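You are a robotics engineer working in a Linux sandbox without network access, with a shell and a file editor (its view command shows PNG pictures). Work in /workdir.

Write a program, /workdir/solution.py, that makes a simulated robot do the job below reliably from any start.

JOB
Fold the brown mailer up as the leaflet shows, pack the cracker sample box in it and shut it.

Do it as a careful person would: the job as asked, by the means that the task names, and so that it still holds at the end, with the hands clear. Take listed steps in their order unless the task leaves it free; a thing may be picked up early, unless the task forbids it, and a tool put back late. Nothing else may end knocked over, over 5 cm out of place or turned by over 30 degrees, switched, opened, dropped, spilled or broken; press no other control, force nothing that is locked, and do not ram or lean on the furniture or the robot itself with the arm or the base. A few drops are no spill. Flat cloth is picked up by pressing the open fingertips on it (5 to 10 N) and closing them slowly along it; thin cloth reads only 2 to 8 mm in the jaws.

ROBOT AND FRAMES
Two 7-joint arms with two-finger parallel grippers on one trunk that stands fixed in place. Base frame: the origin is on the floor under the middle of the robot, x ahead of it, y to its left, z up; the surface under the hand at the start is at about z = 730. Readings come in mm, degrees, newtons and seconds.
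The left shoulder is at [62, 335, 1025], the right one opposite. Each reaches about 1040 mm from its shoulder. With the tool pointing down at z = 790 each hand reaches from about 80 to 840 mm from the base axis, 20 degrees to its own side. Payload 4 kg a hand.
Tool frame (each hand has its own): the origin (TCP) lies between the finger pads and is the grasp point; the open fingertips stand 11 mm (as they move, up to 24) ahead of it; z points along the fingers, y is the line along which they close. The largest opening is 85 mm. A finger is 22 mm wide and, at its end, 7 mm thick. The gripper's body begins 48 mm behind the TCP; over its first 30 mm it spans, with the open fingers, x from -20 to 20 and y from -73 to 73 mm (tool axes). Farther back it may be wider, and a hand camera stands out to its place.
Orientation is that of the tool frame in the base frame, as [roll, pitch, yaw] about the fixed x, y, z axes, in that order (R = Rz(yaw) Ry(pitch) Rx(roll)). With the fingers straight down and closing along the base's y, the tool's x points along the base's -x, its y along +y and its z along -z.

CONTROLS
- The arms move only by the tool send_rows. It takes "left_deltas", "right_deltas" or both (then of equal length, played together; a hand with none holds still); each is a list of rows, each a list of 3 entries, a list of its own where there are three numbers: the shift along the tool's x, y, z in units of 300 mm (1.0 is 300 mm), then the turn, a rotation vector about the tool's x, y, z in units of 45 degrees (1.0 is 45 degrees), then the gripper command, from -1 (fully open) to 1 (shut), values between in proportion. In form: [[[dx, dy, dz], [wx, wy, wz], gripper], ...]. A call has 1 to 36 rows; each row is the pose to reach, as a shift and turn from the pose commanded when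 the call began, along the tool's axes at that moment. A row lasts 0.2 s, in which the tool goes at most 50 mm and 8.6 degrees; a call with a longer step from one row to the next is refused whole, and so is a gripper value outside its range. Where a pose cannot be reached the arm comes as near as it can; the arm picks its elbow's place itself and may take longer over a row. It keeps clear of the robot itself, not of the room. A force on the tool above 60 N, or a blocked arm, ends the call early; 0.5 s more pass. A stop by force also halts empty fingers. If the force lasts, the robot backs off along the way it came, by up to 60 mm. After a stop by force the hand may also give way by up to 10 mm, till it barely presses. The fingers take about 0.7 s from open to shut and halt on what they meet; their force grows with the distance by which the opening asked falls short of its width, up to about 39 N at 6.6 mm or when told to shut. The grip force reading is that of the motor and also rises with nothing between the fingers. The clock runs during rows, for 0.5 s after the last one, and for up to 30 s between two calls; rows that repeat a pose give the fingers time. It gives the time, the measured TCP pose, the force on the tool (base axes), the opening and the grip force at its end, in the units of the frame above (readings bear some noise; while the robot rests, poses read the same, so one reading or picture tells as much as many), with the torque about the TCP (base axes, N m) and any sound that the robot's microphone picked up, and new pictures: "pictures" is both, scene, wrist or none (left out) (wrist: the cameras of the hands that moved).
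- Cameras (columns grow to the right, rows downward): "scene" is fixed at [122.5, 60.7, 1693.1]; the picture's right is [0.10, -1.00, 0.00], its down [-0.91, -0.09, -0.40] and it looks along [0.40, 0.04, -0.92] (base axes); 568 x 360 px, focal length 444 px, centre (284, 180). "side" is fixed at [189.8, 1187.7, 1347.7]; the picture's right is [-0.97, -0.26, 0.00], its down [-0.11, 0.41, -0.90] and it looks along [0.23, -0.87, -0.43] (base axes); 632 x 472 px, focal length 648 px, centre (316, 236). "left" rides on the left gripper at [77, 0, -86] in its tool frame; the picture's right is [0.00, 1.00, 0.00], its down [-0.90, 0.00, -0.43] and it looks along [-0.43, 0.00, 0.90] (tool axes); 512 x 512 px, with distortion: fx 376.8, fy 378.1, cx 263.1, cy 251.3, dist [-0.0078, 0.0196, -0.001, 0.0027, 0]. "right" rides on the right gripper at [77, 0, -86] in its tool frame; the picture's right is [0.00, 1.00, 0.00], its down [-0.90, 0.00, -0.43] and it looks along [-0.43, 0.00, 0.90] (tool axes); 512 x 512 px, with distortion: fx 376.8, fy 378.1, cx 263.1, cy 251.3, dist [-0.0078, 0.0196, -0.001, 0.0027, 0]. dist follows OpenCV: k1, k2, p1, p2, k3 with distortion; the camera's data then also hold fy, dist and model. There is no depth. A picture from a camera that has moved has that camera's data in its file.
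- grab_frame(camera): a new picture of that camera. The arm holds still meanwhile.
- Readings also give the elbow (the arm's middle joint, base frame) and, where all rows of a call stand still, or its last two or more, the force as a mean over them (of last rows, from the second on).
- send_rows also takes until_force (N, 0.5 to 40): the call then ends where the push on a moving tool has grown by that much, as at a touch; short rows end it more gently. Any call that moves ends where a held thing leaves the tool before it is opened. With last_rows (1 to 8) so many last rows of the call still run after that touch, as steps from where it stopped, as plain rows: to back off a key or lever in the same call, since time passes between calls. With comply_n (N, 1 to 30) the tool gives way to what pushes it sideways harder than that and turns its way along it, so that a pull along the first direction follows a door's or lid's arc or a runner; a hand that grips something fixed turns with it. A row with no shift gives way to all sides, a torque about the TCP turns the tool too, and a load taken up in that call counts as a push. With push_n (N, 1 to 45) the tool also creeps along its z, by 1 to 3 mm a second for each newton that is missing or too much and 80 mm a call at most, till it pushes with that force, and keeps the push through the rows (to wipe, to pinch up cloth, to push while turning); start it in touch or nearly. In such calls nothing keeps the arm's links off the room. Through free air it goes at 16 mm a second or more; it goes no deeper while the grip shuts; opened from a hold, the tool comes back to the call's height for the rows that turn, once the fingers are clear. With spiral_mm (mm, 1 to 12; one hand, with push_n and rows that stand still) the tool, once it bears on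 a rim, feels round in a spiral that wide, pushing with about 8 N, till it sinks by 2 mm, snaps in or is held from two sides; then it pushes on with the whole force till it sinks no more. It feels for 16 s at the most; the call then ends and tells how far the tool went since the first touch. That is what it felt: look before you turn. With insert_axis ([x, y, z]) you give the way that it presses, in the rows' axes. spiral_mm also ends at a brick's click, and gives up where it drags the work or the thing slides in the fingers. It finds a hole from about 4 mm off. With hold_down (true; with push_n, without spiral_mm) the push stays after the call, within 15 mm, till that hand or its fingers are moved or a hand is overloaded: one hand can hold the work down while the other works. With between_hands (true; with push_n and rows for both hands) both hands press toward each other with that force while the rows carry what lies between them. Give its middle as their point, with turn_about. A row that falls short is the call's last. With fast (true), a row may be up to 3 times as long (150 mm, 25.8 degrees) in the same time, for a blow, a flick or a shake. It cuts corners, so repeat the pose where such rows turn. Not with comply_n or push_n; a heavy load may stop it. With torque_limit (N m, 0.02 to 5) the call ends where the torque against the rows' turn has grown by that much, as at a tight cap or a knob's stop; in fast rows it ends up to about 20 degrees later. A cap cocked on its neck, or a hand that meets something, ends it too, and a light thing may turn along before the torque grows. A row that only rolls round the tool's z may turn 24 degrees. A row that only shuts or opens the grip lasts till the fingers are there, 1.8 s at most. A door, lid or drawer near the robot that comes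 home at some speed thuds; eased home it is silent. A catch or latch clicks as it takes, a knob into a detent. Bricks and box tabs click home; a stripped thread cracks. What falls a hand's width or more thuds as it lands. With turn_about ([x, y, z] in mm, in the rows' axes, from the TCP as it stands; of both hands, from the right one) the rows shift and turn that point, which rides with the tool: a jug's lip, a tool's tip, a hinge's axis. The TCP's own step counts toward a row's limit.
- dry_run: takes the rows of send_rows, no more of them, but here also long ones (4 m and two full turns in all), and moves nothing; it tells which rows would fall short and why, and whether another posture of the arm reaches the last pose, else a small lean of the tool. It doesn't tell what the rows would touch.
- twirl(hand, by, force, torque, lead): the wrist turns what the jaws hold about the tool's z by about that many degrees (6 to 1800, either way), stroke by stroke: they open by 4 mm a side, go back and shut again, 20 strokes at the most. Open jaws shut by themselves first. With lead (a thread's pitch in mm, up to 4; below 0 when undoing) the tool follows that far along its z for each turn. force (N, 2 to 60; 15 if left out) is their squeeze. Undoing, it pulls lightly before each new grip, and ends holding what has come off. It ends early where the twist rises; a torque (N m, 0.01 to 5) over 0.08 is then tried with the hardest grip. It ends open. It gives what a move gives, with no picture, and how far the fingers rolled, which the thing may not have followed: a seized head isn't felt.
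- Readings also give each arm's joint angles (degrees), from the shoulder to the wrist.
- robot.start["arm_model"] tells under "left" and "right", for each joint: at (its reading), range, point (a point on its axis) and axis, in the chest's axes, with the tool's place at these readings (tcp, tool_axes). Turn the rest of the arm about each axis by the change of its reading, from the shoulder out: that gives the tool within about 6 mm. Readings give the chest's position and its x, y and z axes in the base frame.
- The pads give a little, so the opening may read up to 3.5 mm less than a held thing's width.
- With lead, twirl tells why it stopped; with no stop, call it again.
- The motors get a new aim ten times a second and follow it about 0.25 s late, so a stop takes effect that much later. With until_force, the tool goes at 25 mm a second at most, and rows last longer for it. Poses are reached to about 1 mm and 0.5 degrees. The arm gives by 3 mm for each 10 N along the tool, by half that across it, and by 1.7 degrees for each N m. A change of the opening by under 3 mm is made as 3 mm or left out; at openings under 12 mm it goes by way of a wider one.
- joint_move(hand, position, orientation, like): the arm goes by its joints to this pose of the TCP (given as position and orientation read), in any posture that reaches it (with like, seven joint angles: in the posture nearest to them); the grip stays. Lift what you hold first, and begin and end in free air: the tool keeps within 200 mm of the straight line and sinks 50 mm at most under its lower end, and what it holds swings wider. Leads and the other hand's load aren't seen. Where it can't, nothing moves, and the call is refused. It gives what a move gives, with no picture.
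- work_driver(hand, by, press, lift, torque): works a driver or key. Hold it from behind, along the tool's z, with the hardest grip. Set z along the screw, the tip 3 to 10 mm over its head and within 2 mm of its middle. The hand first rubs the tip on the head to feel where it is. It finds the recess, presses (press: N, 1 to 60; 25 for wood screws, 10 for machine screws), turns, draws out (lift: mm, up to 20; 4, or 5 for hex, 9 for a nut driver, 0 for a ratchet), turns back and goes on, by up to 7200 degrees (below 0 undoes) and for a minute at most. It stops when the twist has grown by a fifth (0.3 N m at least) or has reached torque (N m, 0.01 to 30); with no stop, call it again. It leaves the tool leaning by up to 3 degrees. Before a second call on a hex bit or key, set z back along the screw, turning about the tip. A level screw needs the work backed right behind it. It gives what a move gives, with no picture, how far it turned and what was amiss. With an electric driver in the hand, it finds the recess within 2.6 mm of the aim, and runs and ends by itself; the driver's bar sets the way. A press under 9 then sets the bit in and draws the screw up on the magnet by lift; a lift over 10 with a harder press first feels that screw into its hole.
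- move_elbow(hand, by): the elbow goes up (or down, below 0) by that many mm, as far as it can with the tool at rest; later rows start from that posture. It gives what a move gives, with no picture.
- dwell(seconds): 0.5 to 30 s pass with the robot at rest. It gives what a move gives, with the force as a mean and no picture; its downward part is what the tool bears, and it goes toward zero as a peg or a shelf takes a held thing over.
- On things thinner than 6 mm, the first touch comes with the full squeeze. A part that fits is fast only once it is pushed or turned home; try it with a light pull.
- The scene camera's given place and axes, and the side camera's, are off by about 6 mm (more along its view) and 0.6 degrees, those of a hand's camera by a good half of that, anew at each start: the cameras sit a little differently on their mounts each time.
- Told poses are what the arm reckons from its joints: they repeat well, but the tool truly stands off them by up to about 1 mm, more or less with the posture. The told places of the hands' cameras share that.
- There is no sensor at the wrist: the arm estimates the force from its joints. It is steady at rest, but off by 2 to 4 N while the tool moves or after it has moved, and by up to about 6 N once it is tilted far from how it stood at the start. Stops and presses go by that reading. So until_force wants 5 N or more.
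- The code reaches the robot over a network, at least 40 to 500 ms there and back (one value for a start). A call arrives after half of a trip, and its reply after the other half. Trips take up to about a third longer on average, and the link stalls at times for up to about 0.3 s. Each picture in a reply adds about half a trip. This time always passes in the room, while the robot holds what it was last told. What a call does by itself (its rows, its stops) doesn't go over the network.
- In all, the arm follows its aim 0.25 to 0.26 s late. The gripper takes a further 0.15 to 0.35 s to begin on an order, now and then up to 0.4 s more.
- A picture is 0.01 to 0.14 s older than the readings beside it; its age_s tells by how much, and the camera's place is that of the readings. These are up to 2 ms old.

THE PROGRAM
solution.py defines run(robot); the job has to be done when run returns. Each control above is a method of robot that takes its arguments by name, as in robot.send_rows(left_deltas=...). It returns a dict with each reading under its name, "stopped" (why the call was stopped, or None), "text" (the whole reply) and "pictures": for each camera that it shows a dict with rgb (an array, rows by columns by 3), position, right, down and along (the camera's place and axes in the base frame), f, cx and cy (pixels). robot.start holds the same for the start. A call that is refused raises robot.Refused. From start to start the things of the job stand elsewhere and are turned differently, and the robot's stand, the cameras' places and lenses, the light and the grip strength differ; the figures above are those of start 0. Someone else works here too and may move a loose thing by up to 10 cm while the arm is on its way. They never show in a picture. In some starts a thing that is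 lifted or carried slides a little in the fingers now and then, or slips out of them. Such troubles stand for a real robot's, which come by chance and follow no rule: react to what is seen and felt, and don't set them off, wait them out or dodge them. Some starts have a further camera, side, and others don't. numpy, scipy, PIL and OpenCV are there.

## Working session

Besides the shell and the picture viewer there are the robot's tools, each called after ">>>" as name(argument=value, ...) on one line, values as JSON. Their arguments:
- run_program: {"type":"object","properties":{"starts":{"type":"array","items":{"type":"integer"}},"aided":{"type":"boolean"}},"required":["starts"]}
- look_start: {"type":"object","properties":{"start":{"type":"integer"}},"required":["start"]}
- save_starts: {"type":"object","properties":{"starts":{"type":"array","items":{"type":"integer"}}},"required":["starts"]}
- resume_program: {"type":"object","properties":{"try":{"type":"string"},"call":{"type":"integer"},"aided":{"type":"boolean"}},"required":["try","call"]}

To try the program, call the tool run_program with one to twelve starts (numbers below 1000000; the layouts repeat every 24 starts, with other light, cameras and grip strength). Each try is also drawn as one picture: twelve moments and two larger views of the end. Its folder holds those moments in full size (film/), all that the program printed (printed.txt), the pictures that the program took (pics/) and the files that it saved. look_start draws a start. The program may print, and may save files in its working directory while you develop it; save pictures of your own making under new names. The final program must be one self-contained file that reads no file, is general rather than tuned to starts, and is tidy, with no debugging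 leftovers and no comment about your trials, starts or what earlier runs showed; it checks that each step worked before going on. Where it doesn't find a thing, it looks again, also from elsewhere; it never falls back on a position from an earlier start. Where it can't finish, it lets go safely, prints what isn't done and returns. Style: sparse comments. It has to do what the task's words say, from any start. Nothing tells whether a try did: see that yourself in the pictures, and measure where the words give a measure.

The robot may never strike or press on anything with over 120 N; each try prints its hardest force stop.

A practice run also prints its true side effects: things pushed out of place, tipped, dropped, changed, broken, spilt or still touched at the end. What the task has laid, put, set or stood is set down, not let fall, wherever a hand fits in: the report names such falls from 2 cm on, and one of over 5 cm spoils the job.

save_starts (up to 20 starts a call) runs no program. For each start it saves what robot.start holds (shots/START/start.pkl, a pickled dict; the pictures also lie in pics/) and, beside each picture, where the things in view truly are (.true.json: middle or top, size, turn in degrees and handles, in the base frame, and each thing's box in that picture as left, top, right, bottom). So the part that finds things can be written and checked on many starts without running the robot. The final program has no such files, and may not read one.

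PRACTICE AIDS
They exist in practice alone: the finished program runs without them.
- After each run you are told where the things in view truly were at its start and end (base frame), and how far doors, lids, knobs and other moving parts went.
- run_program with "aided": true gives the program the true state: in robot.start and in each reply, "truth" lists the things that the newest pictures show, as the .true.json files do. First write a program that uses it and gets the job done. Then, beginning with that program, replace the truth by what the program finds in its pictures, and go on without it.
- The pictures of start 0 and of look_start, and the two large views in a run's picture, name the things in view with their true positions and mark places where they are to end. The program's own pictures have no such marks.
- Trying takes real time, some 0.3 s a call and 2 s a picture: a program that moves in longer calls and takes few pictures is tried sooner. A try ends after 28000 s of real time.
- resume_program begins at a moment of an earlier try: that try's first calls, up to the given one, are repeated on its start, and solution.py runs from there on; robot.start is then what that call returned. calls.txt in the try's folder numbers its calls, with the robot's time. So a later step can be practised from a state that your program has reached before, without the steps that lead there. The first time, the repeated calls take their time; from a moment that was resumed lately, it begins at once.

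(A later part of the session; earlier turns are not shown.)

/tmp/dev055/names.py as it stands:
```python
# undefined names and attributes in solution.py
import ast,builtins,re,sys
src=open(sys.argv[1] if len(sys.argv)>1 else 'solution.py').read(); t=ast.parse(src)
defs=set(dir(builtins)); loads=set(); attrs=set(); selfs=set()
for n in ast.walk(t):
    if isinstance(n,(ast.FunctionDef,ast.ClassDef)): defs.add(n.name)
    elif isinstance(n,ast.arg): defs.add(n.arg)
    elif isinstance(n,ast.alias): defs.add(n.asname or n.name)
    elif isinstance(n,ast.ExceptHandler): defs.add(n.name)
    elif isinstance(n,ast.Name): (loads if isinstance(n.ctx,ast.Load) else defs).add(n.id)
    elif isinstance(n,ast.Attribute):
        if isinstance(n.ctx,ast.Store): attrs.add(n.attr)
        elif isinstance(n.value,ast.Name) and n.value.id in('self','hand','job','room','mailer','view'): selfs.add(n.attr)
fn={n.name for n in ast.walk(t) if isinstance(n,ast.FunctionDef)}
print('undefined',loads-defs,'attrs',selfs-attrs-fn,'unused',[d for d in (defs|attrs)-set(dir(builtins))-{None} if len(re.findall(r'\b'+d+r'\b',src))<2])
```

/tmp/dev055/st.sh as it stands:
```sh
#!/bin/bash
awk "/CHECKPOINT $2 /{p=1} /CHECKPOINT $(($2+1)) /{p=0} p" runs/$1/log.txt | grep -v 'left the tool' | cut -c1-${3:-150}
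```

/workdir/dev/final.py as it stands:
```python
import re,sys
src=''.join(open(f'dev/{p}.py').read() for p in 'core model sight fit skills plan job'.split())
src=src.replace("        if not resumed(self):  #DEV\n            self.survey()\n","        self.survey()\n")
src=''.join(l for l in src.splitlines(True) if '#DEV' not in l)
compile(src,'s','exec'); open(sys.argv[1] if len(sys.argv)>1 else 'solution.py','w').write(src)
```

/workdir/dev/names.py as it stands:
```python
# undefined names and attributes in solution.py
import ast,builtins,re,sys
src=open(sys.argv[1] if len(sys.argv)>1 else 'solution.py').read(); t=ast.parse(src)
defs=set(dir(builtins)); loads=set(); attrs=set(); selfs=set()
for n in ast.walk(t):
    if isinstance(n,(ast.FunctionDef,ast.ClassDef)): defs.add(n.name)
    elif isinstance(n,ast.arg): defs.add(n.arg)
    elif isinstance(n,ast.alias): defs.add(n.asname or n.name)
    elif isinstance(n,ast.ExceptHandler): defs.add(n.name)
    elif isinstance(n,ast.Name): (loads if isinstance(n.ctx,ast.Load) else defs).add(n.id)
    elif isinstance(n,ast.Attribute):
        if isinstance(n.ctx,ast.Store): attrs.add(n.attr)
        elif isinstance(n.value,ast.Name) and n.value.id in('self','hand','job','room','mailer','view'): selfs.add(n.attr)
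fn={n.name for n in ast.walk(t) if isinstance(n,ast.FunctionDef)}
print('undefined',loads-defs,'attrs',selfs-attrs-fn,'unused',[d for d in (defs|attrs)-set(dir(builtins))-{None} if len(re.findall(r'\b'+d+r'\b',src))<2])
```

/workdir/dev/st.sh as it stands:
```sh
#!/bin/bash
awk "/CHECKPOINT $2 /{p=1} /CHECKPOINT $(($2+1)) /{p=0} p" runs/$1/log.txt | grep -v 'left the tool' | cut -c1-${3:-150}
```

>>> run_program(starts=[1340,1264,1301,1409], aided=true)

```text
start 1340: the program ran to its end; ended at 636 s after 352 calls; force stops 0; side effects: none; picture: runs/066_start1340/film.png
truly, at the start (base frame, mm): brown mailer middle [634.0, -165.0, 731.0], turned -66.0 degrees; cracker sample box middle [387.0, -286.0, 744.0], turned -164.0 degrees; brown mailer inside top [638.0, -163.0, 733.0], turned -66.0 degrees; brown mailer left front ear middle [505.0, -89.0, 731.0], turned to -0.0 degrees (shut 90.0, open 0.0); brown mailer left inner wall middle [559.0, 3.0, 731.0], turned to 0.0 degrees (shut 90.0, open 0.0); brown mailer left wall top middle [571.0, -23.0, 731.0], turned to 0.0 degrees (shut 90.0, open 0.0); brown mailer left outer wall middle [583.0, -51.0, 731.0], turned to 0.0 degrees (shut 90.0, open 0.0); brown mailer front wall middle [554.0, -201.0, 731.0], turned to 0.0 degrees (shut 90.0, open 0.0); brown mailer left back ear middle [664.0, -18.0, 731.0], turned to 0.0 degrees (shut 90.0, open 0.0); brown mailer right front ear middle [604.0, -312.0, 731.0], turned to -0.0 degrees (shut 90.0, open 0.0); mailer leaflet middle [799.0, -446.0, 863.0], turned -149.0 degrees
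truly, at the end (base frame, mm): brown mailer middle [578.0, -156.0, 731.0], turned -100.0 degrees; cracker sample box middle [387.0, -286.0, 744.0], turned -164.0 degrees; brown mailer inside top [582.0, -157.0, 733.0], turned -100.0 degrees; brown mailer right lid wing middle [651.0, -277.0, 838.0], turned to 0.0 degrees (shut 90.0, open 0.0); brown mailer left lid wing middle [689.0, -68.0, 838.0], turned to 0.0 degrees (shut 90.0, open 0.0); brown mailer tuck flap middle [710.0, -180.0, 908.0], turned to -1.0 degrees (shut 90.0, open 0.0); brown mailer right wall top middle [561.0, -250.0, 785.0], turned to 85.4 degrees (shut 90.0, open 0.0); brown mailer left wall top middle [595.0, -62.0, 785.0], turned to 79.0 degrees (shut 90.0, open 0.0); brown mailer left front ear middle [562.0, -56.0, 757.0], turned to 89.5 degrees (shut 90.0, open 0.0); brown mailer lid middle [669.0, -172.0, 836.0], turned to -29.2 degrees (shut 90.0, open 0.0); brown mailer right outer wall middle [561.0, -253.0, 758.0], turned to 89.5 degrees (shut 90.0, open 0.0); brown mailer right inner wall middle [562.0, -246.0, 759.0], turned to 93.8 degrees (shut 90.0, open 0.0); brown mailer left outer wall middle [596.0, -59.0, 758.0], turned to 89.6 degrees (shut 90.0, open 0.0); brown mailer left inner wall middle [595.0, -66.0, 760.0], turned to 100.1 degrees (shut 90.0, open 0.0); brown mailer right front ear middle [528.0, -243.0, 757.0], turned to 89.5 degrees (shut 90.0, open 0.0); brown mailer right back ear middle [596.0, -256.0, 757.0], turned to 89.5 degrees (shut 90.0, open 0.0)
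truly, parts that move: brown mailer left front ear turns from 90 (shut) to 0 (open) degrees: -0 at the start, -72.2 to 152.7 on the way, 89.5 at the end; brown mailer left inner wall turns from 90 (shut) to 0 (open) degrees: 0 at the start, 0 to 140.5 on the way, 100.1 at the end; brown mailer left wall top turns from 90 (shut) to 0 (open) degrees: 0 at the start, -1.2 to 80.4 on the way, 79 at the end; brown mailer left outer wall turns from 90 (shut) to 0 (open) degrees: 0 at the start, 0 to 90.6 on the way, 89.6 at the end; brown mailer front wall turns from 90 (shut) to 0 (open) degrees: 0 at the start, 0 to 159 on the way, 90.3 at the end; brown mailer left back ear turns from 90 (shut) to 0 (open) degrees: 0 at the start, -54.7 to 142 on the way, 89.5 at the end; brown mailer right front ear turns from 90 (shut) to 0 (open) degrees: -0 at the start, -72.2 to 151.2 on the way, 89.5 at the end; brown mailer right inner wall turns from 90 (shut) to 0 (open) degrees: 0 at the start, 0 to 124.3 on the way, 93.8 at the end
Stopped: dev stop. Not done: pack the cracker box, bend the right wing in, bend the left wing in, bend the tuck flap in, shut the lid.

start 1264: the program ran to its end; ended at 538 s after 287 calls; force stops 0; side effects: none; picture: runs/066_start1264/film.png
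truly, at the start (base frame, mm): brown mailer middle [543.0, 148.0, 731.0], turned -44.0 degrees; cracker sample box middle [643.0, -156.0, 744.0], turned -42.0 degrees; brown mailer inside top [546.0, 150.0, 733.0], turned -44.0 degrees; brown mailer left inner wall middle [411.0, 276.0, 731.0], turned to 0.0 degrees (shut 90.0, open 0.0); brown mailer left wall top middle [432.0, 256.0, 731.0], turned to 0.0 degrees (shut 90.0, open 0.0); brown mailer left back ear middle [516.0, 295.0, 731.0], turned to 0.0 degrees (shut 90.0, open 0.0); brown mailer left outer wall middle [454.0, 235.0, 731.0], turned to 0.0 degrees (shut 90.0, open 0.0); brown mailer left front ear middle [395.0, 171.0, 731.0], turned to -0.0 degrees (shut 90.0, open 0.0); brown mailer left lid wing middle [590.0, 348.0, 731.0], turned to 0.0 degrees (shut 90.0, open 0.0); brown mailer back wall middle [605.0, 211.0, 731.0], turned to -0.0 degrees (shut 90.0, open 0.0); brown mailer lid middle [665.0, 272.0, 731.0], turned to -0.0 degrees (shut 90.0, open 0.0); brown mailer front wall middle [482.0, 85.0, 731.0], turned to 0.0 degrees (shut 90.0, open 0.0); brown mailer right front ear middle [570.0, 0.0, 731.0], turned to -0.0 degrees (shut 90.0, open 0.0); brown mailer tuck flap middle [723.0, 332.0, 731.0], turned to -0.0 degrees (shut 90.0, open 0.0); brown mailer right back ear middle [691.0, 124.0, 731.0], turned to 0.0 degrees (shut 90.0, open 0.0); brown mailer right outer wall middle [632.0, 60.0, 731.0], turned to 0.0 degrees (shut 90.0, open 0.0)
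truly, at the end (base frame, mm): brown mailer middle [490.0, -5.0, 731.0], turned -90.0 degrees; cracker sample box middle [643.0, -156.0, 744.0], turned -42.0 degrees; brown mailer inside top [494.0, -5.0, 733.0], turned -90.0 degrees; brown mailer right lid wing middle [585.0, -112.0, 836.0], turned to 0.0 degrees (shut 90.0, open 0.0); brown mailer left lid wing middle [587.0, 100.0, 836.0], turned to 0.0 degrees (shut 90.0, open 0.0); brown mailer tuck flap middle [631.0, -6.0, 903.0], turned to -0.9 degrees (shut 90.0, open 0.0); brown mailer left wall top middle [491.0, 90.0, 785.0], turned to 78.5 degrees (shut 90.0, open 0.0); brown mailer right wall top middle [489.0, -100.0, 785.0], turned to 82.6 degrees (shut 90.0, open 0.0); brown mailer lid middle [585.0, -6.0, 835.0], turned to -32.6 degrees (shut 90.0, open 0.0); brown mailer left outer wall middle [491.0, 93.0, 758.0], turned to 89.6 degrees (shut 90.0, open 0.0); brown mailer right outer wall middle [489.0, -104.0, 758.0], turned to 89.5 degrees (shut 90.0, open 0.0); brown mailer left inner wall middle [491.0, 86.0, 760.0], turned to 100.5 degrees (shut 90.0, open 0.0); brown mailer right inner wall middle [489.0, -97.0, 759.0], turned to 96.6 degrees (shut 90.0, open 0.0); brown mailer left front ear middle [456.0, 90.0, 757.0], turned to 89.5 degrees (shut 90.0, open 0.0); brown mailer right front ear middle [454.0, -100.0, 757.0], turned to 89.5 degrees (shut 90.0, open 0.0); brown mailer right back ear middle [524.0, -101.0, 757.0], turned to 89.5 degrees (shut 90.0, open 0.0)
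truly, parts that move: brown mailer left inner wall turns from 90 (shut) to 0 (open) degrees: 0 at the start, 0 to 139.2 on the way, 100.5 at the end; brown mailer left wall top turns from 90 (shut) to 0 (open) degrees: 0 at the start, -2 to 80.5 on the way, 78.5 at the end; brown mailer left back ear turns from 90 (shut) to 0 (open) degrees: 0 at the start, -60.4 to 145.7 on the way, 89.5 at the end; brown mailer left outer wall turns from 90 (shut) to 0 (open) degrees: 0 at the start, 0 to 90.6 on the way, 89.6 at the end; brown mailer left front ear turns from 90 (shut) to 0 (open) degrees: -0 at the start, -49.6 to 150.5 on the way, 89.5 at the end; brown mailer left lid wing turns from 90 (shut) to 0 (open) degrees: 0 at the start, 0 to 0 on the way, 0 at the end; brown mailer back wall turns from 90 (shut) to 0 (open) degrees: -0 at the start, -0 to 155.5 on the way, 89.2 at the end; brown mailer lid turns from 90 (shut) to 0 (open) degrees: -0 at the start, -65.5 to 54 on the way, -32.6 at the end
Stopped: dev stop. Not done: pack the cracker box, bend the right wing in, bend the left wing in, bend the tuck flap in, shut the lid.

start 1301: the program ran to its end; ended at 573 s after 302 calls; force stops 0; side effects: none; picture: runs/066_start1301/film.png
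truly, at the start (base frame, mm): brown mailer middle [601.0, -102.0, 731.0], turned -83.0 degrees; cracker sample box middle [317.0, -142.0, 744.0], turned -154.0 degrees; brown mailer inside top [605.0, -101.0, 733.0], turned -83.0 degrees; brown mailer left inner wall middle [580.0, 81.0, 731.0], turned to 0.0 degrees (shut 90.0, open 0.0); brown mailer left wall top middle [583.0, 52.0, 731.0], turned to 0.0 degrees (shut 90.0, open 0.0); brown mailer left outer wall middle [587.0, 22.0, 731.0], turned to 0.0 degrees (shut 90.0, open 0.0); brown mailer left front ear middle [501.0, 10.0, 731.0], turned to -0.0 degrees (shut 90.0, open 0.0); brown mailer left back ear middle [673.0, 29.0, 731.0], turned to 0.0 degrees (shut 90.0, open 0.0); brown mailer right front ear middle [528.0, -233.0, 731.0], turned to -0.0 degrees (shut 90.0, open 0.0); brown mailer front wall middle [514.0, -112.0, 731.0], turned to 0.0 degrees (shut 90.0, open 0.0); brown mailer left lid wing middle [764.0, 24.0, 731.0], turned to 0.0 degrees (shut 90.0, open 0.0); brown mailer right wall top middle [618.0, -256.0, 731.0], turned to 0.0 degrees (shut 90.0, open 0.0); brown mailer right outer wall middle [615.0, -226.0, 731.0], turned to 0.0 degrees (shut 90.0, open 0.0); brown mailer right inner wall middle [622.0, -285.0, 731.0], turned to 0.0 degrees (shut 90.0, open 0.0); brown mailer back wall middle [688.0, -92.0, 731.0], turned to -0.0 degrees (shut 90.0, open 0.0); mailer leaflet middle [692.0, -435.0, 863.0], turned -154.0 degrees
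truly, at the end (base frame, mm): brown mailer middle [608.0, -96.0, 731.0], turned -91.0 degrees; cracker sample box middle [317.0, -142.0, 744.0], turned -154.0 degrees; brown mailer inside top [612.0, -97.0, 733.0], turned -91.0 degrees; brown mailer right lid wing middle [701.0, -204.0, 837.0], turned to 0.0 degrees (shut 90.0, open 0.0); brown mailer left lid wing middle [704.0, 8.0, 837.0], turned to 0.2 degrees (shut 90.0, open 0.0); brown mailer right wall top middle [607.0, -192.0, 785.0], turned to 78.6 degrees (shut 90.0, open 0.0); brown mailer left wall top middle [610.0, -1.0, 785.0], turned to 79.8 degrees (shut 90.0, open 0.0); brown mailer tuck flap middle [746.0, -98.0, 906.0], turned to -0.9 degrees (shut 90.0, open 0.0); mailer leaflet middle [692.0, -435.0, 863.0], turned -154.0 degrees; brown mailer left front ear middle [575.0, -1.0, 757.0], turned to 89.5 degrees (shut 90.0, open 0.0); brown mailer right front ear middle [572.0, -191.0, 757.0], turned to 89.5 degrees (shut 90.0, open 0.0); brown mailer right outer wall middle [607.0, -195.0, 758.0], turned to 89.6 degrees (shut 90.0, open 0.0); brown mailer left outer wall middle [610.0, 2.0, 758.0], turned to 89.6 degrees (shut 90.0, open 0.0); brown mailer right inner wall middle [607.0, -188.0, 760.0], turned to 100.5 degrees (shut 90.0, open 0.0); brown mailer left inner wall middle [610.0, -5.0, 760.0], turned to 99.3 degrees (shut 90.0, open 0.0); brown mailer right back ear middle [642.0, -192.0, 757.0], turned to 89.5 degrees (shut 90.0, open 0.0)
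truly, parts that move: brown mailer left inner wall turns from 90 (shut) to 0 (open) degrees: 0 at the start, 0 to 140.4 on the way, 99.3 at the end; brown mailer left wall top turns from 90 (shut) to 0 (open) degrees: 0 at the start, -0.6 to 81.2 on the way, 79.8 at the end; brown mailer left outer wall turns from 90 (shut) to 0 (open) degrees: 0 at the start, 0 to 90.6 on the way, 89.6 at the end; brown mailer left front ear turns from 90 (shut) to 0 (open) degrees: -0 at the start, -46.8 to 149.7 on the way, 89.5 at the end; brown mailer left back ear turns from 90 (shut) to 0 (open) degrees: 0 at the start, -57.6 to 144.3 on the way, 89.5 at the end; brown mailer right front ear turns from 90 (shut) to 0 (open) degrees: -0 at the start, -46.8 to 152 on the way, 89.5 at the end; brown mailer front wall turns from 90 (shut) to 0 (open) degrees: 0 at the start, 0 to 151.4 on the way, 89.9 at the end; brown mailer left lid wing turns from 90 (shut) to 0 (open) degrees: 0 at the start, 0 to 0.2 on the way, 0.2 at the end
Stopped: dev stop. Not done: pack the cracker box, bend the right wing in, bend the left wing in, bend the tuck flap in, shut the lid.

start 1409: the program ran to its end; ended at 665 s after 312 calls; force stops 0; side effects: none; picture: runs/066_start1409/film.png
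truly, at the start (base frame, mm): brown mailer middle [370.0, 137.0, 731.0], turned -132.0 degrees; cracker sample box middle [349.0, -134.0, 744.0], turned 156.0 degrees; brown mailer inside top [373.0, 135.0, 733.0], turned -132.0 degrees; brown mailer left inner wall middle [494.0, 273.0, 731.0], turned to 0.0 degrees (shut 90.0, open 0.0); brown mailer left wall top middle [474.0, 252.0, 731.0], turned to 0.0 degrees (shut 90.0, open 0.0); brown mailer tuck flap middle [560.0, -36.0, 731.0], turned to -0.0 degrees (shut 90.0, open 0.0); brown mailer right lid wing middle [429.0, -60.0, 731.0], turned to 0.0 degrees (shut 90.0, open 0.0); brown mailer left outer wall middle [454.0, 230.0, 731.0], turned to 0.0 degrees (shut 90.0, open 0.0); brown mailer left front ear middle [388.0, 286.0, 731.0], turned to -0.0 degrees (shut 90.0, open 0.0); brown mailer lid middle [499.0, 20.0, 731.0], turned to -0.0 degrees (shut 90.0, open 0.0); brown mailer left back ear middle [516.0, 169.0, 731.0], turned to 0.0 degrees (shut 90.0, open 0.0); brown mailer right back ear middle [352.0, -11.0, 731.0], turned to 0.0 degrees (shut 90.0, open 0.0); brown mailer back wall middle [435.0, 78.0, 731.0], turned to -0.0 degrees (shut 90.0, open 0.0); brown mailer left lid wing middle [572.0, 97.0, 731.0], turned to 0.0 degrees (shut 90.0, open 0.0); brown mailer front wall middle [305.0, 196.0, 731.0], turned to 0.0 degrees (shut 90.0, open 0.0); mailer leaflet middle [805.0, 163.0, 863.0], turned -99.0 degrees
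truly, at the end (base frame, mm): brown mailer middle [548.0, 27.0, 731.0], turned -91.0 degrees; cracker sample box middle [349.0, -134.0, 744.0], turned 156.0 degrees; brown mailer inside top [552.0, 27.0, 733.0], turned -91.0 degrees; brown mailer right lid wing middle [642.0, -80.0, 837.0], turned to 0.0 degrees (shut 90.0, open 0.0); brown mailer left lid wing middle [644.0, 133.0, 837.0], turned to 0.0 degrees (shut 90.0, open 0.0); brown mailer right wall top middle [547.0, -68.0, 785.0], turned to 88.7 degrees (shut 90.0, open 0.0); brown mailer left wall top middle [549.0, 122.0, 785.0], turned to 78.9 degrees (shut 90.0, open 0.0); brown mailer tuck flap middle [687.0, 26.0, 905.0], turned to -1.0 degrees (shut 90.0, open 0.0); brown mailer right outer wall middle [547.0, -71.0, 758.0], turned to 89.5 degrees (shut 90.0, open 0.0); brown mailer left outer wall middle [549.0, 126.0, 758.0], turned to 89.6 degrees (shut 90.0, open 0.0); brown mailer right front ear middle [513.0, -68.0, 757.0], turned to 89.5 degrees (shut 90.0, open 0.0); brown mailer right inner wall middle [547.0, -64.0, 759.0], turned to 90.5 degrees (shut 90.0, open 0.0); brown mailer left inner wall middle [549.0, 119.0, 760.0], turned to 100.2 degrees (shut 90.0, open 0.0); brown mailer left front ear middle [515.0, 123.0, 757.0], turned to 89.5 degrees (shut 90.0, open 0.0); brown mailer lid middle [642.0, 26.0, 835.0], turned to -31.7 degrees (shut 90.0, open 0.0); brown mailer right back ear middle [582.0, -68.0, 757.0], turned to 89.5 degrees (shut 90.0, open 0.0)
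truly, parts that move: brown mailer left inner wall turns from 90 (shut) to 0 (open) degrees: 0 at the start, 0 to 154.8 on the way, 100.2 at the end; brown mailer left wall top turns from 90 (shut) to 0 (open) degrees: 0 at the start, 0 to 80.3 on the way, 78.9 at the end; brown mailer tuck flap turns from 90 (shut) to 0 (open) degrees: -0 at the start, -8.3 to 6 on the way, -1 at the end; brown mailer right lid wing turns from 90 (shut) to 0 (open) degrees: 0 at the start, 0 to 0 on the way, 0 at the end; brown mailer left outer wall turns from 90 (shut) to 0 (open) degrees: 0 at the start, 0 to 90.6 on the way, 89.6 at the end; brown mailer left front ear turns from 90 (shut) to 0 (open) degrees: -0 at the start, -69.6 to 151 on the way, 89.5 at the end; brown mailer lid turns from 90 (shut) to 0 (open) degrees: -0 at the start, -62.1 to 54 on the way, -31.7 at the end; brown mailer left back ear turns from 90 (shut) to 0 (open) degrees: 0 at the start, -52.5 to 146.3 on the way, 89.5 at the end
Stopped: dev stop. Not done: pack the cracker box, bend the right wing in, bend the left wing in, bend the tuck flap in, shut the lid.
```

```bash
cd /workdir && for s in 1340 1409; do dev/st.sh 066_start$s 5 110 | grep -B9 -A2 "heard"; done; dev/st.sh 066_start1301 6 110 | grep -A16 "try 1" | tail -11; grep -hE "s [lr] -?1[23][0-9] -?1[0123][0-9] [12][0-9] d" runs/06[456]_*/log.txt | wc -l;  grep -E "s [lr] -?1[234][0-9] -?1[0123][0-9] [12][0-9] d" runs/06[456]_*/log.txt | grep -E "=|d[3-9] |d[0-9][0-9]" | cut -c6-130
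```

```text
  444s r 82 32 43 d2 g33.2/1 F -2 3 3 | rfe=90 rbe=90 ro=90 ri=123 | -3 2 0 
  446s r 83 32 41 d7 g27.6/12 F -5 0 9 | rt=16 | -3 2 0 
  447s r 85 32 40 d14 g24.0/32 F -7 -4 21 | rt=24 | -3 2 0 
  449s r 88 32 36 d12 g18.0/26 F -9 -2 16 | B=81 rt=36 | -3 2 0 
  452s r 92 34 24 d11 g10.8/12 F 2 -2 20 | F=82 rt=55 | -3 2 0 
  454s r 92 33 22 d16 g9.6/8 F 2 -1 28 | rt=59 ri=120 | -3 2 0 
  455s r 93 32 21 d18 g9.2/8 F 3 2 32 | B=83 rt=62 | -3 2 0 
  457s r 92 32 19 d20 g9.2/8 F 2 2 35 | rt=66 ri=114 | -3 2 0 
  458s r 92 32 19 d22 g9.6/9 F 2 2 39 | rt=71 ri=109 | -3 2 0 
   >> heard: click, click
  460s r 92 31 17 d24 g9.6/11 F 2 3 40 | F=85 rt=82 ri=99 | -3 2 0 
  461s r 92 32 18 d5 g9.6/10 F 1 2 0 | F=88 B=88 rt=87 ri=94 | -3 2 0 
  422s r 82 31 44 d2 g32.0/1 F -1 2 3 | ro=88 ri=124 | -4 1 -0 
  424s r 86 31 39 d5 g24.5/1 F -3 1 7 | rbe=90 ro=90 rt=16 ri=133 | -4 1 -0 
  425s r 88 32 32 d7 g16.3/8 F -4 1 10 | rfe=91 rt=37 ri=128 | -3 1 -0 
  427s r 91 32 29 d5 g9.2/10 F -4 4 4 | B=83 rt=58 ri=121 | -3 1 -0 
  430s r 91 32 29 d16 g9.2/26 F 2 -2 26 | rt=60 | -3 1 -0 
  432s r 91 32 29 d22 g9.2/26 F 2 -2 34 | ri=119 | -3 1 -0 
  434s r 91 32 29 d26 g9.2/26 F 2 -2 38 |  | -3 1 -0 
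  436s r 91 32 28 d28 g9.2/27 F 3 -1 40 | rt=63 ri=116 | -3 1 -0 
  438s r 91 29 18 d23 g9.5/5 F 1 2 36 | rt=79 ri=101 | -3 1 -0 
   >> heard: click, click
  440s r 91 29 17 d25 g9.5/5 F 1 4 40 | B=88 rt=90 ri=91 | -3 1 -0 
  441s r 92 30 19 d3 g9.5/5 F -2 5 1 |  | -3 1 -0 
  508s l -169 -11 39 d1 g50.4/0 F 0 1 2 |  | 1 1 0 
  510s l -166 -12 39 d3 g3.2/19 F 2 1 1 |  | 1 1 0 
  515s l -100 -11 92 d4 g3.2/19 F 0 2 -10 | lfe=89 lbe=89 lo=82 lt=-1 li=19 | 1 1 0 
  516s l -130 -11 80 d3 g3.2/19 F 4 0 -6 | lfe=87 lbe=85 lo=52 li=46 | 1 1 0 
  518s l -130 -12 80 d3 g30.0/0 F 0 -3 0 | lo=43 | 1 1 0 
  521s l -216 35 105 d1 g0.0/19 F 0 0 2 |  | 1 1 0 
  525s l -131 35 75 d1 g0.0/20 F -2 1 2 | lo=50 lt=2 li=55 | 1 1 0 
  526s l -131 35 68 d1 g16.8/0 F -1 0 4 | lo=54 li=61 | 1 1 0 
  528s l -130 35 60 d1 g34.0/0 F -1 0 5 | lo=56 lt=4 li=69 | 1 1 0 
  529s l -131 35 51 d1 g51.2/0 F -2 -1 3 | li=81 | 1 1 0 
  531s l -105 35 52 d1 g44.8/1 F -3 1 3 | lbe=88 lo=72 lt=7 li=90 | 1 1 0 
52
```

```bash
cd /workdir && python3 dev/final.py && python3 dev/names.py; grep -nE "DEV|print\(|open\(|pickle|truth" solution.py; grep -nE "^\s*#" solution.py; wc solution.py; awk '{ if (length>150) print FILENAME": "FNR": "length}' solution.py; cp solution.py dev/final_067.py
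```

```text
undefined set() attrs {'min'} unused ['__getitem__']
1442:        print('The cracker box is packed and the mailer is shut.')
1444:        print(f'Stopped: {reason}. Not done: {", ".join(step.name for step in job.steps)}.')
263:            # Card that springs off both fingertips is reported like a lost load.
595:# Each fold is a list of moves for a working and a holding hand, in the frame of the mailer's floor:
596:# x to its right, y toward the lid, z above the table. Its first three moves hover, come down and take hold.
597:# The creases spring back, so all are bent far past square.
785:        # The ear of a sagging wall stands too high to roll over, so that wall is first drawn upright by it.
796:        # A curled inner panel is too limp to lever the outer one up, so it is taken and lifted.
801:    # One finger bends the inner panel over while the other gets behind the outer one; opening in stages keeps the first in place.
912:# Balls that cover a hand: x, y, distance behind the TCP, radius.
1282:        # A hand hides much of the mailer here, so a doubt that a clear look has not confirmed is dropped.
1366:            # A shut mailer hides its flaps, so it is known by its outline as a whole.
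 1446  9677 77396 solution.py
solution.py: 188: 152
solution.py: 712: 152
solution.py: 738: 159
solution.py: 806: 151
solution.py: 871: 151
```

>>> run_program(starts=[1464,1489,1514,1539,1564,1589,1614,1639,1664,1689])

```text
start 1464: the program ran to its end; ended at 973 s after 449 calls; force stops 0; side effects: none; picture: runs/067_start1464/film.png
truly, at the start (base frame, mm): brown mailer middle [466.0, 148.0, 731.0], turned 38.0 degrees; cracker sample box middle [438.0, -148.0, 744.0], turned 147.0 degrees; brown mailer inside top [464.0, 151.0, 733.0], turned 38.0 degrees; brown mailer right back ear middle [509.0, 292.0, 731.0], turned to 0.0 degrees (shut 90.0, open 0.0); brown mailer back wall middle [412.0, 218.0, 731.0], turned to -0.0 degrees (shut 90.0, open 0.0); brown mailer right outer wall middle [565.0, 225.0, 731.0], turned to 0.0 degrees (shut 90.0, open 0.0); brown mailer right lid wing middle [441.0, 353.0, 731.0], turned to 0.0 degrees (shut 90.0, open 0.0); brown mailer right wall top middle [588.0, 244.0, 731.0], turned to 0.0 degrees (shut 90.0, open 0.0); brown mailer lid middle [358.0, 285.0, 731.0], turned to -0.0 degrees (shut 90.0, open 0.0); brown mailer right inner wall middle [611.0, 262.0, 731.0], turned to 0.0 degrees (shut 90.0, open 0.0); brown mailer right front ear middle [616.0, 155.0, 731.0], turned to -0.0 degrees (shut 90.0, open 0.0); brown mailer left front ear middle [424.0, 5.0, 731.0], turned to -0.0 degrees (shut 90.0, open 0.0); brown mailer front wall middle [520.0, 79.0, 731.0], turned to 0.0 degrees (shut 90.0, open 0.0); brown mailer tuck flap middle [307.0, 351.0, 731.0], turned to -0.0 degrees (shut 90.0, open 0.0); brown mailer left back ear middle [317.0, 141.0, 731.0], turned to 0.0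 degrees (shut 90.0, open 0.0); brown mailer left lid wing middle [274.0, 221.0, 731.0], turned to 0.0 degrees (shut 90.0, open 0.0)
truly, at the end (base frame, mm): brown mailer middle [523.0, 154.0, 731.0], turned 140.0 degrees; cracker sample box middle [513.0, 163.0, 747.0], turned -40.0 degrees; brown mailer inside top [520.0, 151.0, 733.0], turned 140.0 degrees; brown mailer right wall top middle [450.0, 216.0, 785.0], turned to 78.9 degrees (shut 90.0, open 0.0); brown mailer right front ear middle [473.0, 242.0, 757.0], turned to 89.5 degrees (shut 90.0, open 0.0); brown mailer right lid wing middle [458.0, 210.0, 763.0], turned to 94.4 degrees (shut 90.0, open 0.0); brown mailer right inner wall middle [453.0, 214.0, 760.0], turned to 100.1 degrees (shut 90.0, open 0.0); brown mailer right outer wall middle [447.0, 218.0, 758.0], turned to 89.6 degrees (shut 90.0, open 0.0); brown mailer lid middle [522.0, 154.0, 782.0], turned to 90.8 degrees (shut 90.0, open 0.0); brown mailer right back ear middle [428.0, 190.0, 756.0], turned to 89.6 degrees (shut 90.0, open 0.0); brown mailer front wall middle [563.0, 202.0, 758.0], turned to 89.0 degrees (shut 90.0, open 0.0); brown mailer tuck flap middle [561.0, 199.0, 757.0], turned to 88.8 degrees (shut 90.0, open 0.0); brown mailer left wall top middle [595.0, 93.0, 785.0], turned to 78.9 degrees (shut 90.0, open 0.0); brown mailer left back ear middle [573.0, 67.0, 756.0], turned to 89.6 degrees (shut 90.0, open 0.0); brown mailer back wall middle [483.0, 108.0, 758.0], turned to 91.4 degrees (shut 90.0, open 0.0); brown mailer left lid wing middle [589.0, 99.0, 763.0], turned to 92.9 degrees (shut 90.0, open 0.0)
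truly, parts that move: brown mailer right back ear turns from 90 (shut) to 0 (open) degrees: 0 at the start, -63.8 to 145.9 on the way, 89.6 at the end; brown mailer back wall turns from 90 (shut) to 0 (open) degrees: -0 at the start, -0 to 156.5 on the way, 91.4 at the end; brown mailer right outer wall turns from 90 (shut) to 0 (open) degrees: 0 at the start, 0 to 90.5 on the way, 89.6 at the end; brown mailer right lid wing turns from 90 (shut) to 0 (open) degrees: 0 at the start, -1.1 to 163.9 on the way, 94.4 at the end; brown mailer right wall top turns from 90 (shut) to 0 (open) degrees: 0 at the start, 0 to 80.7 on the way, 78.9 at the end; brown mailer lid turns from 90 (shut) to 0 (open) degrees: -0 at the start, -67.3 to 90.8 on the way, 90.8 at the end; brown mailer right inner wall turns from 90 (shut) to 0 (open) degrees: 0 at the start, 0 to 133.5 on the way, 100.1 at the end; brown mailer right front ear turns from 90 (shut) to 0 (open) degrees: -0 at the start, -54.4 to 149.4 on the way, 89.5 at the end
The cracker box is packed and the mailer is shut.

start 1489: the program ran to its end; ended at 1060 s after 453 calls; force stops 0; side effects: none; picture: runs/067_start1489/film.png
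truly, at the start (base frame, mm): brown mailer middle [609.0, 257.0, 731.0], turned -125.0 degrees; cracker sample box middle [427.0, -13.0, 744.0], turned -50.0 degrees; brown mailer inside top [613.0, 255.0, 733.0], turned -125.0 degrees; brown mailer front wall middle [537.0, 307.0, 731.0], turned to 0.0 degrees (shut 90.0, open 0.0); brown mailer right inner wall middle [504.0, 106.0, 731.0], turned to 0.0 degrees (shut 90.0, open 0.0); brown mailer left front ear middle [608.0, 407.0, 731.0], turned to -0.0 degrees (shut 90.0, open 0.0); brown mailer right wall top middle [521.0, 130.0, 731.0], turned to 0.0 degrees (shut 90.0, open 0.0); brown mailer right back ear middle [611.0, 107.0, 731.0], turned to 0.0 degrees (shut 90.0, open 0.0); brown mailer left outer wall middle [681.0, 360.0, 731.0], turned to 0.0 degrees (shut 90.0, open 0.0); brown mailer right front ear middle [468.0, 206.0, 731.0], turned to -0.0 degrees (shut 90.0, open 0.0); brown mailer right outer wall middle [538.0, 155.0, 731.0], turned to 0.0 degrees (shut 90.0, open 0.0); brown mailer left wall top middle [698.0, 384.0, 731.0], turned to 0.0 degrees (shut 90.0, open 0.0); brown mailer left inner wall middle [714.0, 409.0, 731.0], turned to 0.0 degrees (shut 90.0, open 0.0); brown mailer right lid wing middle [694.0, 69.0, 731.0], turned to 0.0 degrees (shut 90.0, open 0.0); brown mailer back wall middle [682.0, 207.0, 731.0], turned to -0.0 degrees (shut 90.0, open 0.0); brown mailer left back ear middle [750.0, 308.0, 731.0], turned to 0.0 degrees (shut 90.0, open 0.0)
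truly, at the end (base frame, mm): brown mailer middle [495.0, 61.0, 731.0], turned 130.0 degrees; cracker sample box middle [506.0, 50.0, 747.0], turned 128.0 degrees; brown mailer inside top [491.0, 58.0, 733.0], turned 130.0 degrees; brown mailer right wall top middle [434.0, 134.0, 785.0], turned to 83.1 degrees (shut 90.0, open 0.0); brown mailer right front ear middle [461.0, 156.0, 757.0], turned to 89.5 degrees (shut 90.0, open 0.0); brown mailer right lid wing middle [441.0, 127.0, 763.0], turned to 94.5 degrees (shut 90.0, open 0.0); brown mailer right outer wall middle [432.0, 136.0, 758.0], turned to 89.5 degrees (shut 90.0, open 0.0); brown mailer right inner wall middle [436.0, 131.0, 759.0], turned to 96.1 degrees (shut 90.0, open 0.0); brown mailer left wall top middle [555.0, -13.0, 785.0], turned to 78.6 degrees (shut 90.0, open 0.0); brown mailer lid middle [494.0, 60.0, 782.0], turned to 90.8 degrees (shut 90.0, open 0.0); brown mailer right back ear middle [408.0, 112.0, 756.0], turned to 89.6 degrees (shut 90.0, open 0.0); brown mailer left back ear middle [529.0, -34.0, 756.0], turned to 89.6 degrees (shut 90.0, open 0.0); brown mailer front wall middle [542.0, 100.0, 758.0], turned to 89.1 degrees (shut 90.0, open 0.0); brown mailer tuck flap middle [540.0, 98.0, 757.0], turned to 88.7 degrees (shut 90.0, open 0.0); brown mailer left lid wing middle [549.0, -5.0, 763.0], turned to 95.6 degrees (shut 90.0, open 0.0); brown mailer left inner wall middle [553.0, -10.0, 760.0], turned to 100.5 degrees (shut 90.0, open 0.0)
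truly, parts that move: brown mailer front wall turns from 90 (shut) to 0 (open) degrees: 0 at the start, 0 to 152.2 on the way, 89.1 at the end; brown mailer right inner wall turns from 90 (shut) to 0 (open) degrees: 0 at the start, 0 to 131.2 on the way, 96.1 at the end; brown mailer left front ear turns from 90 (shut) to 0 (open) degrees: -0 at the start, -49.9 to 151.5 on the way, 89.5 at the end; brown mailer right wall top turns from 90 (shut) to 0 (open) degrees: 0 at the start, 0 to 85.1 on the way, 83.1 at the end; brown mailer right back ear turns from 90 (shut) to 0 (open) degrees: 0 at the start, -55.5 to 144.7 on the way, 89.6 at the end; brown mailer left outer wall turns from 90 (shut) to 0 (open) degrees: 0 at the start, 0 to 90.6 on the way, 89.6 at the end; brown mailer right front ear turns from 90 (shut) to 0 (open) degrees: -0 at the start, -49.9 to 150.1 on the way, 89.5 at the end; brown mailer right outer wall turns from 90 (shut) to 0 (open) degrees: 0 at the start, 0 to 90.5 on the way, 89.5 at the end
The cracker box is packed and the mailer is shut.

start 1514: the program ran to its end; ended at 879 s after 448 calls; force stops 0; side effects: none; picture: runs/067_start1514/film.png
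truly, at the start (base frame, mm): brown mailer middle [551.0, 104.0, 731.0], turned -44.0 degrees; cracker sample box middle [546.0, -108.0, 744.0], turned -24.0 degrees; brown mailer inside top [553.0, 106.0, 733.0], turned -44.0 degrees; brown mailer left inner wall middle [419.0, 232.0, 731.0], turned to 0.0 degrees (shut 90.0, open 0.0); brown mailer left back ear middle [524.0, 251.0, 731.0], turned to 0.0 degrees (shut 90.0, open 0.0); brown mailer left wall top middle [440.0, 212.0, 731.0], turned to 0.0 degrees (shut 90.0, open 0.0); brown mailer left outer wall middle [461.0, 191.0, 731.0], turned to 0.0 degrees (shut 90.0, open 0.0); brown mailer left lid wing middle [597.0, 304.0, 731.0], turned to 0.0 degrees (shut 90.0, open 0.0); brown mailer left front ear middle [403.0, 127.0, 731.0], turned to -0.0 degrees (shut 90.0, open 0.0); brown mailer right front ear middle [578.0, -44.0, 731.0], turned to -0.0 degrees (shut 90.0, open 0.0); brown mailer back wall middle [612.0, 167.0, 731.0], turned to -0.0 degrees (shut 90.0, open 0.0); brown mailer lid middle [672.0, 229.0, 731.0], turned to -0.0 degrees (shut 90.0, open 0.0); brown mailer front wall middle [489.0, 41.0, 731.0], turned to 0.0 degrees (shut 90.0, open 0.0); brown mailer right inner wall middle [683.0, -25.0, 731.0], turned to 0.0 degrees (shut 90.0, open 0.0); brown mailer right wall top middle [662.0, -4.0, 731.0], turned to 0.0 degrees (shut 90.0, open 0.0); brown mailer right outer wall middle [640.0, 16.0, 731.0], turned to 0.0 degrees (shut 90.0, open 0.0)
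truly, at the end (base frame, mm): brown mailer middle [520.0, 150.0, 731.0], turned 140.0 degrees; cracker sample box middle [533.0, 141.0, 747.0], turned 141.0 degrees; brown mailer inside top [518.0, 147.0, 733.0], turned 140.0 degrees; brown mailer right wall top middle [447.0, 211.0, 785.0], turned to 78.9 degrees (shut 90.0, open 0.0); brown mailer right front ear middle [470.0, 238.0, 757.0], turned to 89.5 degrees (shut 90.0, open 0.0); brown mailer right lid wing middle [455.0, 206.0, 763.0], turned to 94.1 degrees (shut 90.0, open 0.0); brown mailer right inner wall middle [450.0, 209.0, 760.0], turned to 100.2 degrees (shut 90.0, open 0.0); brown mailer right outer wall middle [445.0, 213.0, 758.0], turned to 89.6 degrees (shut 90.0, open 0.0); brown mailer lid middle [520.0, 150.0, 782.0], turned to 90.8 degrees (shut 90.0, open 0.0); brown mailer right back ear middle [426.0, 185.0, 756.0], turned to 89.6 degrees (shut 90.0, open 0.0); brown mailer front wall middle [560.0, 197.0, 758.0], turned to 89.1 degrees (shut 90.0, open 0.0); brown mailer tuck flap middle [558.0, 195.0, 757.0], turned to 88.7 degrees (shut 90.0, open 0.0); brown mailer left wall top middle [593.0, 89.0, 785.0], turned to 79.2 degrees (shut 90.0, open 0.0); brown mailer left back ear middle [571.0, 63.0, 756.0], turned to 89.6 degrees (shut 90.0, open 0.0); brown mailer back wall middle [481.0, 103.0, 758.0], turned to 91.4 degrees (shut 90.0, open 0.0); brown mailer left lid wing middle [586.0, 96.0, 763.0], turned to 95.7 degrees (shut 90.0, open 0.0)
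truly, parts that move: brown mailer left inner wall turns from 90 (shut) to 0 (open) degrees: 0 at the start, 0 to 140.8 on the way, 99.9 at the end; brown mailer left back ear turns from 90 (shut) to 0 (open) degrees: 0 at the start, -61.6 to 143.5 on the way, 89.6 at the end; brown mailer left wall top turns from 90 (shut) to 0 (open) degrees: 0 at the start, 0 to 80.8 on the way, 79.2 at the end; brown mailer left outer wall turns from 90 (shut) to 0 (open) degrees: 0 at the start, 0 to 90.6 on the way, 89.6 at the end; brown mailer left lid wing turns from 90 (shut) to 0 (open) degrees: 0 at the start, -0.7 to 166.1 on the way, 95.7 at the end; brown mailer left front ear turns from 90 (shut) to 0 (open) degrees: -0 at the start, -54.1 to 152.1 on the way, 89.5 at the end; brown mailer right front ear turns from 90 (shut) to 0 (open) degrees: -0 at the start, -54.1 to 152.7 on the way, 89.5 at the end; brown mailer back wall turns from 90 (shut) to 0 (open) degrees: -0 at the start, -0 to 155.9 on the way, 91.4 at the end
The cracker box is packed and the mailer is shut.

start 1539: the program ran to its end; ended at 843 s after 432 calls; force stops 0; side effects: none; picture: runs/067_start1539/film.png
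truly, at the start (base frame, mm): brown mailer middle [573.0, 223.0, 731.0], turned 6.0 degrees; cracker sample box middle [415.0, 1.0, 744.0], turned -88.0 degrees; brown mailer inside top [572.0, 227.0, 733.0], turned 6.0 degrees; brown mailer lid middle [553.0, 397.0, 731.0], turned to -0.0 degrees (shut 90.0, open 0.0); brown mailer tuck flap middle [544.0, 479.0, 731.0], turned to 0.0 degrees (shut 90.0, open 0.0); brown mailer right lid wing middle [659.0, 411.0, 731.0], turned to 0.0 degrees (shut 90.0, open 0.0); brown mailer left lid wing middle [447.0, 387.0, 731.0], turned to 0.0 degrees (shut 90.0, open 0.0); brown mailer back wall middle [563.0, 311.0, 731.0], turned to -0.0 degrees (shut 90.0, open 0.0); brown mailer right back ear middle [684.0, 323.0, 731.0], turned to 0.0 degrees (shut 90.0, open 0.0); brown mailer left back ear middle [442.0, 296.0, 731.0], turned to 0.0 degrees (shut 90.0, open 0.0); brown mailer right outer wall middle [697.0, 237.0, 731.0], turned to 0.0 degrees (shut 90.0, open 0.0); brown mailer left outer wall middle [448.0, 209.0, 731.0], turned to 0.0 degrees (shut 90.0, open 0.0); brown mailer right wall top middle [727.0, 241.0, 731.0], turned to 0.0 degrees (shut 90.0, open 0.0); brown mailer left wall top middle [419.0, 206.0, 731.0], turned to 0.0 degrees (shut 90.0, open 0.0); brown mailer right inner wall middle [756.0, 244.0, 731.0], turned to 0.0 degrees (shut 90.0, open 0.0); brown mailer left inner wall middle [390.0, 203.0, 731.0], turned to 0.0 degrees (shut 90.0, open 0.0)
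truly, at the end (base frame, mm): brown mailer middle [490.0, 61.0, 731.0], turned 130.0 degrees; cracker sample box middle [502.0, 51.0, 747.0], turned 130.0 degrees; brown mailer inside top [487.0, 58.0, 733.0], turned 130.0 degrees; brown mailer right wall top middle [429.0, 134.0, 785.0], turned to 83.3 degrees (shut 90.0, open 0.0); brown mailer right front ear middle [455.0, 156.0, 757.0], turned to 89.5 degrees (shut 90.0, open 0.0); brown mailer right lid wing middle [435.0, 128.0, 763.0], turned to 91.3 degrees (shut 90.0, open 0.0); brown mailer right outer wall middle [427.0, 137.0, 758.0], turned to 89.5 degrees (shut 90.0, open 0.0); brown mailer right inner wall middle [431.0, 131.0, 759.0], turned to 95.9 degrees (shut 90.0, open 0.0); brown mailer left wall top middle [551.0, -12.0, 785.0], turned to 78.5 degrees (shut 90.0, open 0.0); brown mailer lid middle [489.0, 61.0, 782.0], turned to 90.8 degrees (shut 90.0, open 0.0); brown mailer right back ear middle [403.0, 112.0, 756.0], turned to 89.6 degrees (shut 90.0, open 0.0); brown mailer left back ear middle [525.0, -34.0, 756.0], turned to 89.6 degrees (shut 90.0, open 0.0); brown mailer front wall middle [537.0, 101.0, 758.0], turned to 89.0 degrees (shut 90.0, open 0.0); brown mailer tuck flap middle [535.0, 99.0, 757.0], turned to 88.7 degrees (shut 90.0, open 0.0); brown mailer left lid wing middle [546.0, -4.0, 763.0], turned to 92.8 degrees (shut 90.0, open 0.0); brown mailer left inner wall middle [548.0, -9.0, 760.0], turned to 100.5 degrees (shut 90.0, open 0.0)
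truly, parts that move: brown mailer lid turns from 90 (shut) to 0 (open) degrees: -0 at the start, -62.4 to 90.8 on the way, 90.8 at the end; brown mailer tuck flap turns from 90 (shut) to 0 (open) degrees: 0 at the start, -9 to 142.1 on the way, 88.7 at the end; brown mailer right lid wing turns from 90 (shut) to 0 (open) degrees: 0 at the start, -0.6 to 158.4 on the way, 91.3 at the end; brown mailer left lid wing turns from 90 (shut) to 0 (open) degrees: 0 at the start, -0.3 to 160.9 on the way, 92.8 at the end; brown mailer back wall turns from 90 (shut) to 0 (open) degrees: -0 at the start, -0 to 153.2 on the way, 91.4 at the end; brown mailer right back ear turns from 90 (shut) to 0 (open) degrees: 0 at the start, -52.3 to 144.5 on the way, 89.6 at the end; brown mailer left back ear turns from 90 (shut) to 0 (open) degrees: 0 at the start, -52.3 to 143.6 on the way, 89.6 at the end; brown mailer right outer wall turns from 90 (shut) to 0 (open) degrees: 0 at the start, 0 to 90.5 on the way, 89.5 at the end
The cracker box is packed and the mailer is shut.

start 1564: the program ran to its end; ended at 843 s after 457 calls; force stops 0; side effects: none; picture: runs/067_start1564/film.png
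truly, at the start (base frame, mm): brown mailer middle [621.0, 185.0, 731.0], turned 103.0 degrees; cracker sample box middle [360.0, -92.0, 744.0], turned -33.0 degrees; brown mailer inside top [618.0, 184.0, 733.0], turned 103.0 degrees; brown mailer right inner wall middle [580.0, 364.0, 731.0], turned to 0.0 degrees (shut 90.0, open 0.0); brown mailer right back ear middle [509.0, 284.0, 731.0], turned to 0.0 degrees (shut 90.0, open 0.0); brown mailer right wall top middle [587.0, 336.0, 731.0], turned to 0.0 degrees (shut 90.0, open 0.0); brown mailer right outer wall middle [593.0, 307.0, 731.0], turned to 0.0 degrees (shut 90.0, open 0.0); brown mailer right lid wing middle [426.0, 249.0, 731.0], turned to 0.0 degrees (shut 90.0, open 0.0); brown mailer right front ear middle [679.0, 323.0, 731.0], turned to -0.0 degrees (shut 90.0, open 0.0); brown mailer back wall middle [536.0, 165.0, 731.0], turned to -0.0 degrees (shut 90.0, open 0.0); brown mailer lid middle [451.0, 146.0, 731.0], turned to -0.0 degrees (shut 90.0, open 0.0); brown mailer left lid wing middle [474.0, 42.0, 731.0], turned to 0.0 degrees (shut 90.0, open 0.0); brown mailer front wall middle [707.0, 205.0, 731.0], turned to 0.0 degrees (shut 90.0, open 0.0); brown mailer tuck flap middle [371.0, 127.0, 731.0], turned to -0.0 degrees (shut 90.0, open 0.0); brown mailer left back ear middle [564.0, 46.0, 731.0], turned to 0.0 degrees (shut 90.0, open 0.0); brown mailer left outer wall middle [650.0, 63.0, 731.0], turned to 0.0 degrees (shut 90.0, open 0.0)
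truly, at the end (base frame, mm): brown mailer middle [521.0, 153.0, 731.0], turned 140.0 degrees; cracker sample box middle [535.0, 144.0, 747.0], turned 141.0 degrees; brown mailer inside top [518.0, 150.0, 733.0], turned 140.0 degrees; brown mailer right wall top middle [448.0, 214.0, 785.0], turned to 78.9 degrees (shut 90.0, open 0.0); brown mailer right front ear middle [470.0, 241.0, 757.0], turned to 89.5 degrees (shut 90.0, open 0.0); brown mailer right lid wing middle [455.0, 209.0, 763.0], turned to 91.9 degrees (shut 90.0, open 0.0); brown mailer right inner wall middle [450.0, 212.0, 760.0], turned to 100.2 degrees (shut 90.0, open 0.0); brown mailer right outer wall middle [445.0, 216.0, 758.0], turned to 89.6 degrees (shut 90.0, open 0.0); brown mailer lid middle [521.0, 153.0, 782.0], turned to 90.8 degrees (shut 90.0, open 0.0); brown mailer right back ear middle [426.0, 188.0, 756.0], turned to 89.6 degrees (shut 90.0, open 0.0); brown mailer front wall middle [560.0, 201.0, 758.0], turned to 89.1 degrees (shut 90.0, open 0.0); brown mailer tuck flap middle [558.0, 199.0, 757.0], turned to 88.7 degrees (shut 90.0, open 0.0); brown mailer left wall top middle [594.0, 92.0, 785.0], turned to 79.0 degrees (shut 90.0, open 0.0); brown mailer left back ear middle [572.0, 66.0, 756.0], turned to 89.6 degrees (shut 90.0, open 0.0); brown mailer back wall middle [482.0, 106.0, 758.0], turned to 91.4 degrees (shut 90.0, open 0.0); brown mailer left lid wing middle [587.0, 99.0, 763.0], turned to 94.1 degrees (shut 90.0, open 0.0)
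truly, parts that move: brown mailer right inner wall turns from 90 (shut) to 0 (open) degrees: 0 at the start, 0 to 139 on the way, 100.2 at the end; brown mailer right back ear turns from 90 (shut) to 0 (open) degrees: 0 at the start, -62.4 to 142.9 on the way, 89.6 at the end; brown mailer right wall top turns from 90 (shut) to 0 (open) degrees: 0 at the start, -1.2 to 80.6 on the way, 78.9 at the end; brown mailer right outer wall turns from 90 (shut) to 0 (open) degrees: 0 at the start, 0 to 90.6 on the way, 89.6 at the end; brown mailer right lid wing turns from 90 (shut) to 0 (open) degrees: 0 at the start, 0 to 159.6 on the way, 91.9 at the end; brown mailer right front ear turns from 90 (shut) to 0 (open) degrees: -0 at the start, -72.3 to 152.6 on the way, 89.5 at the end; brown mailer back wall turns from 90 (shut) to 0 (open) degrees: -0 at the start, -0 to 156.1 on the way, 91.4 at the end; brown mailer lid turns from 90 (shut) to 0 (open) degrees: -0 at the start, -66.4 to 90.8 on the way, 90.8 at the end
The cracker box is packed and the mailer is shut.

start 1589: the program ran to its end; ended at 982 s after 454 calls; force stops 0; side effects: none; picture: runs/067_start1589/film.png
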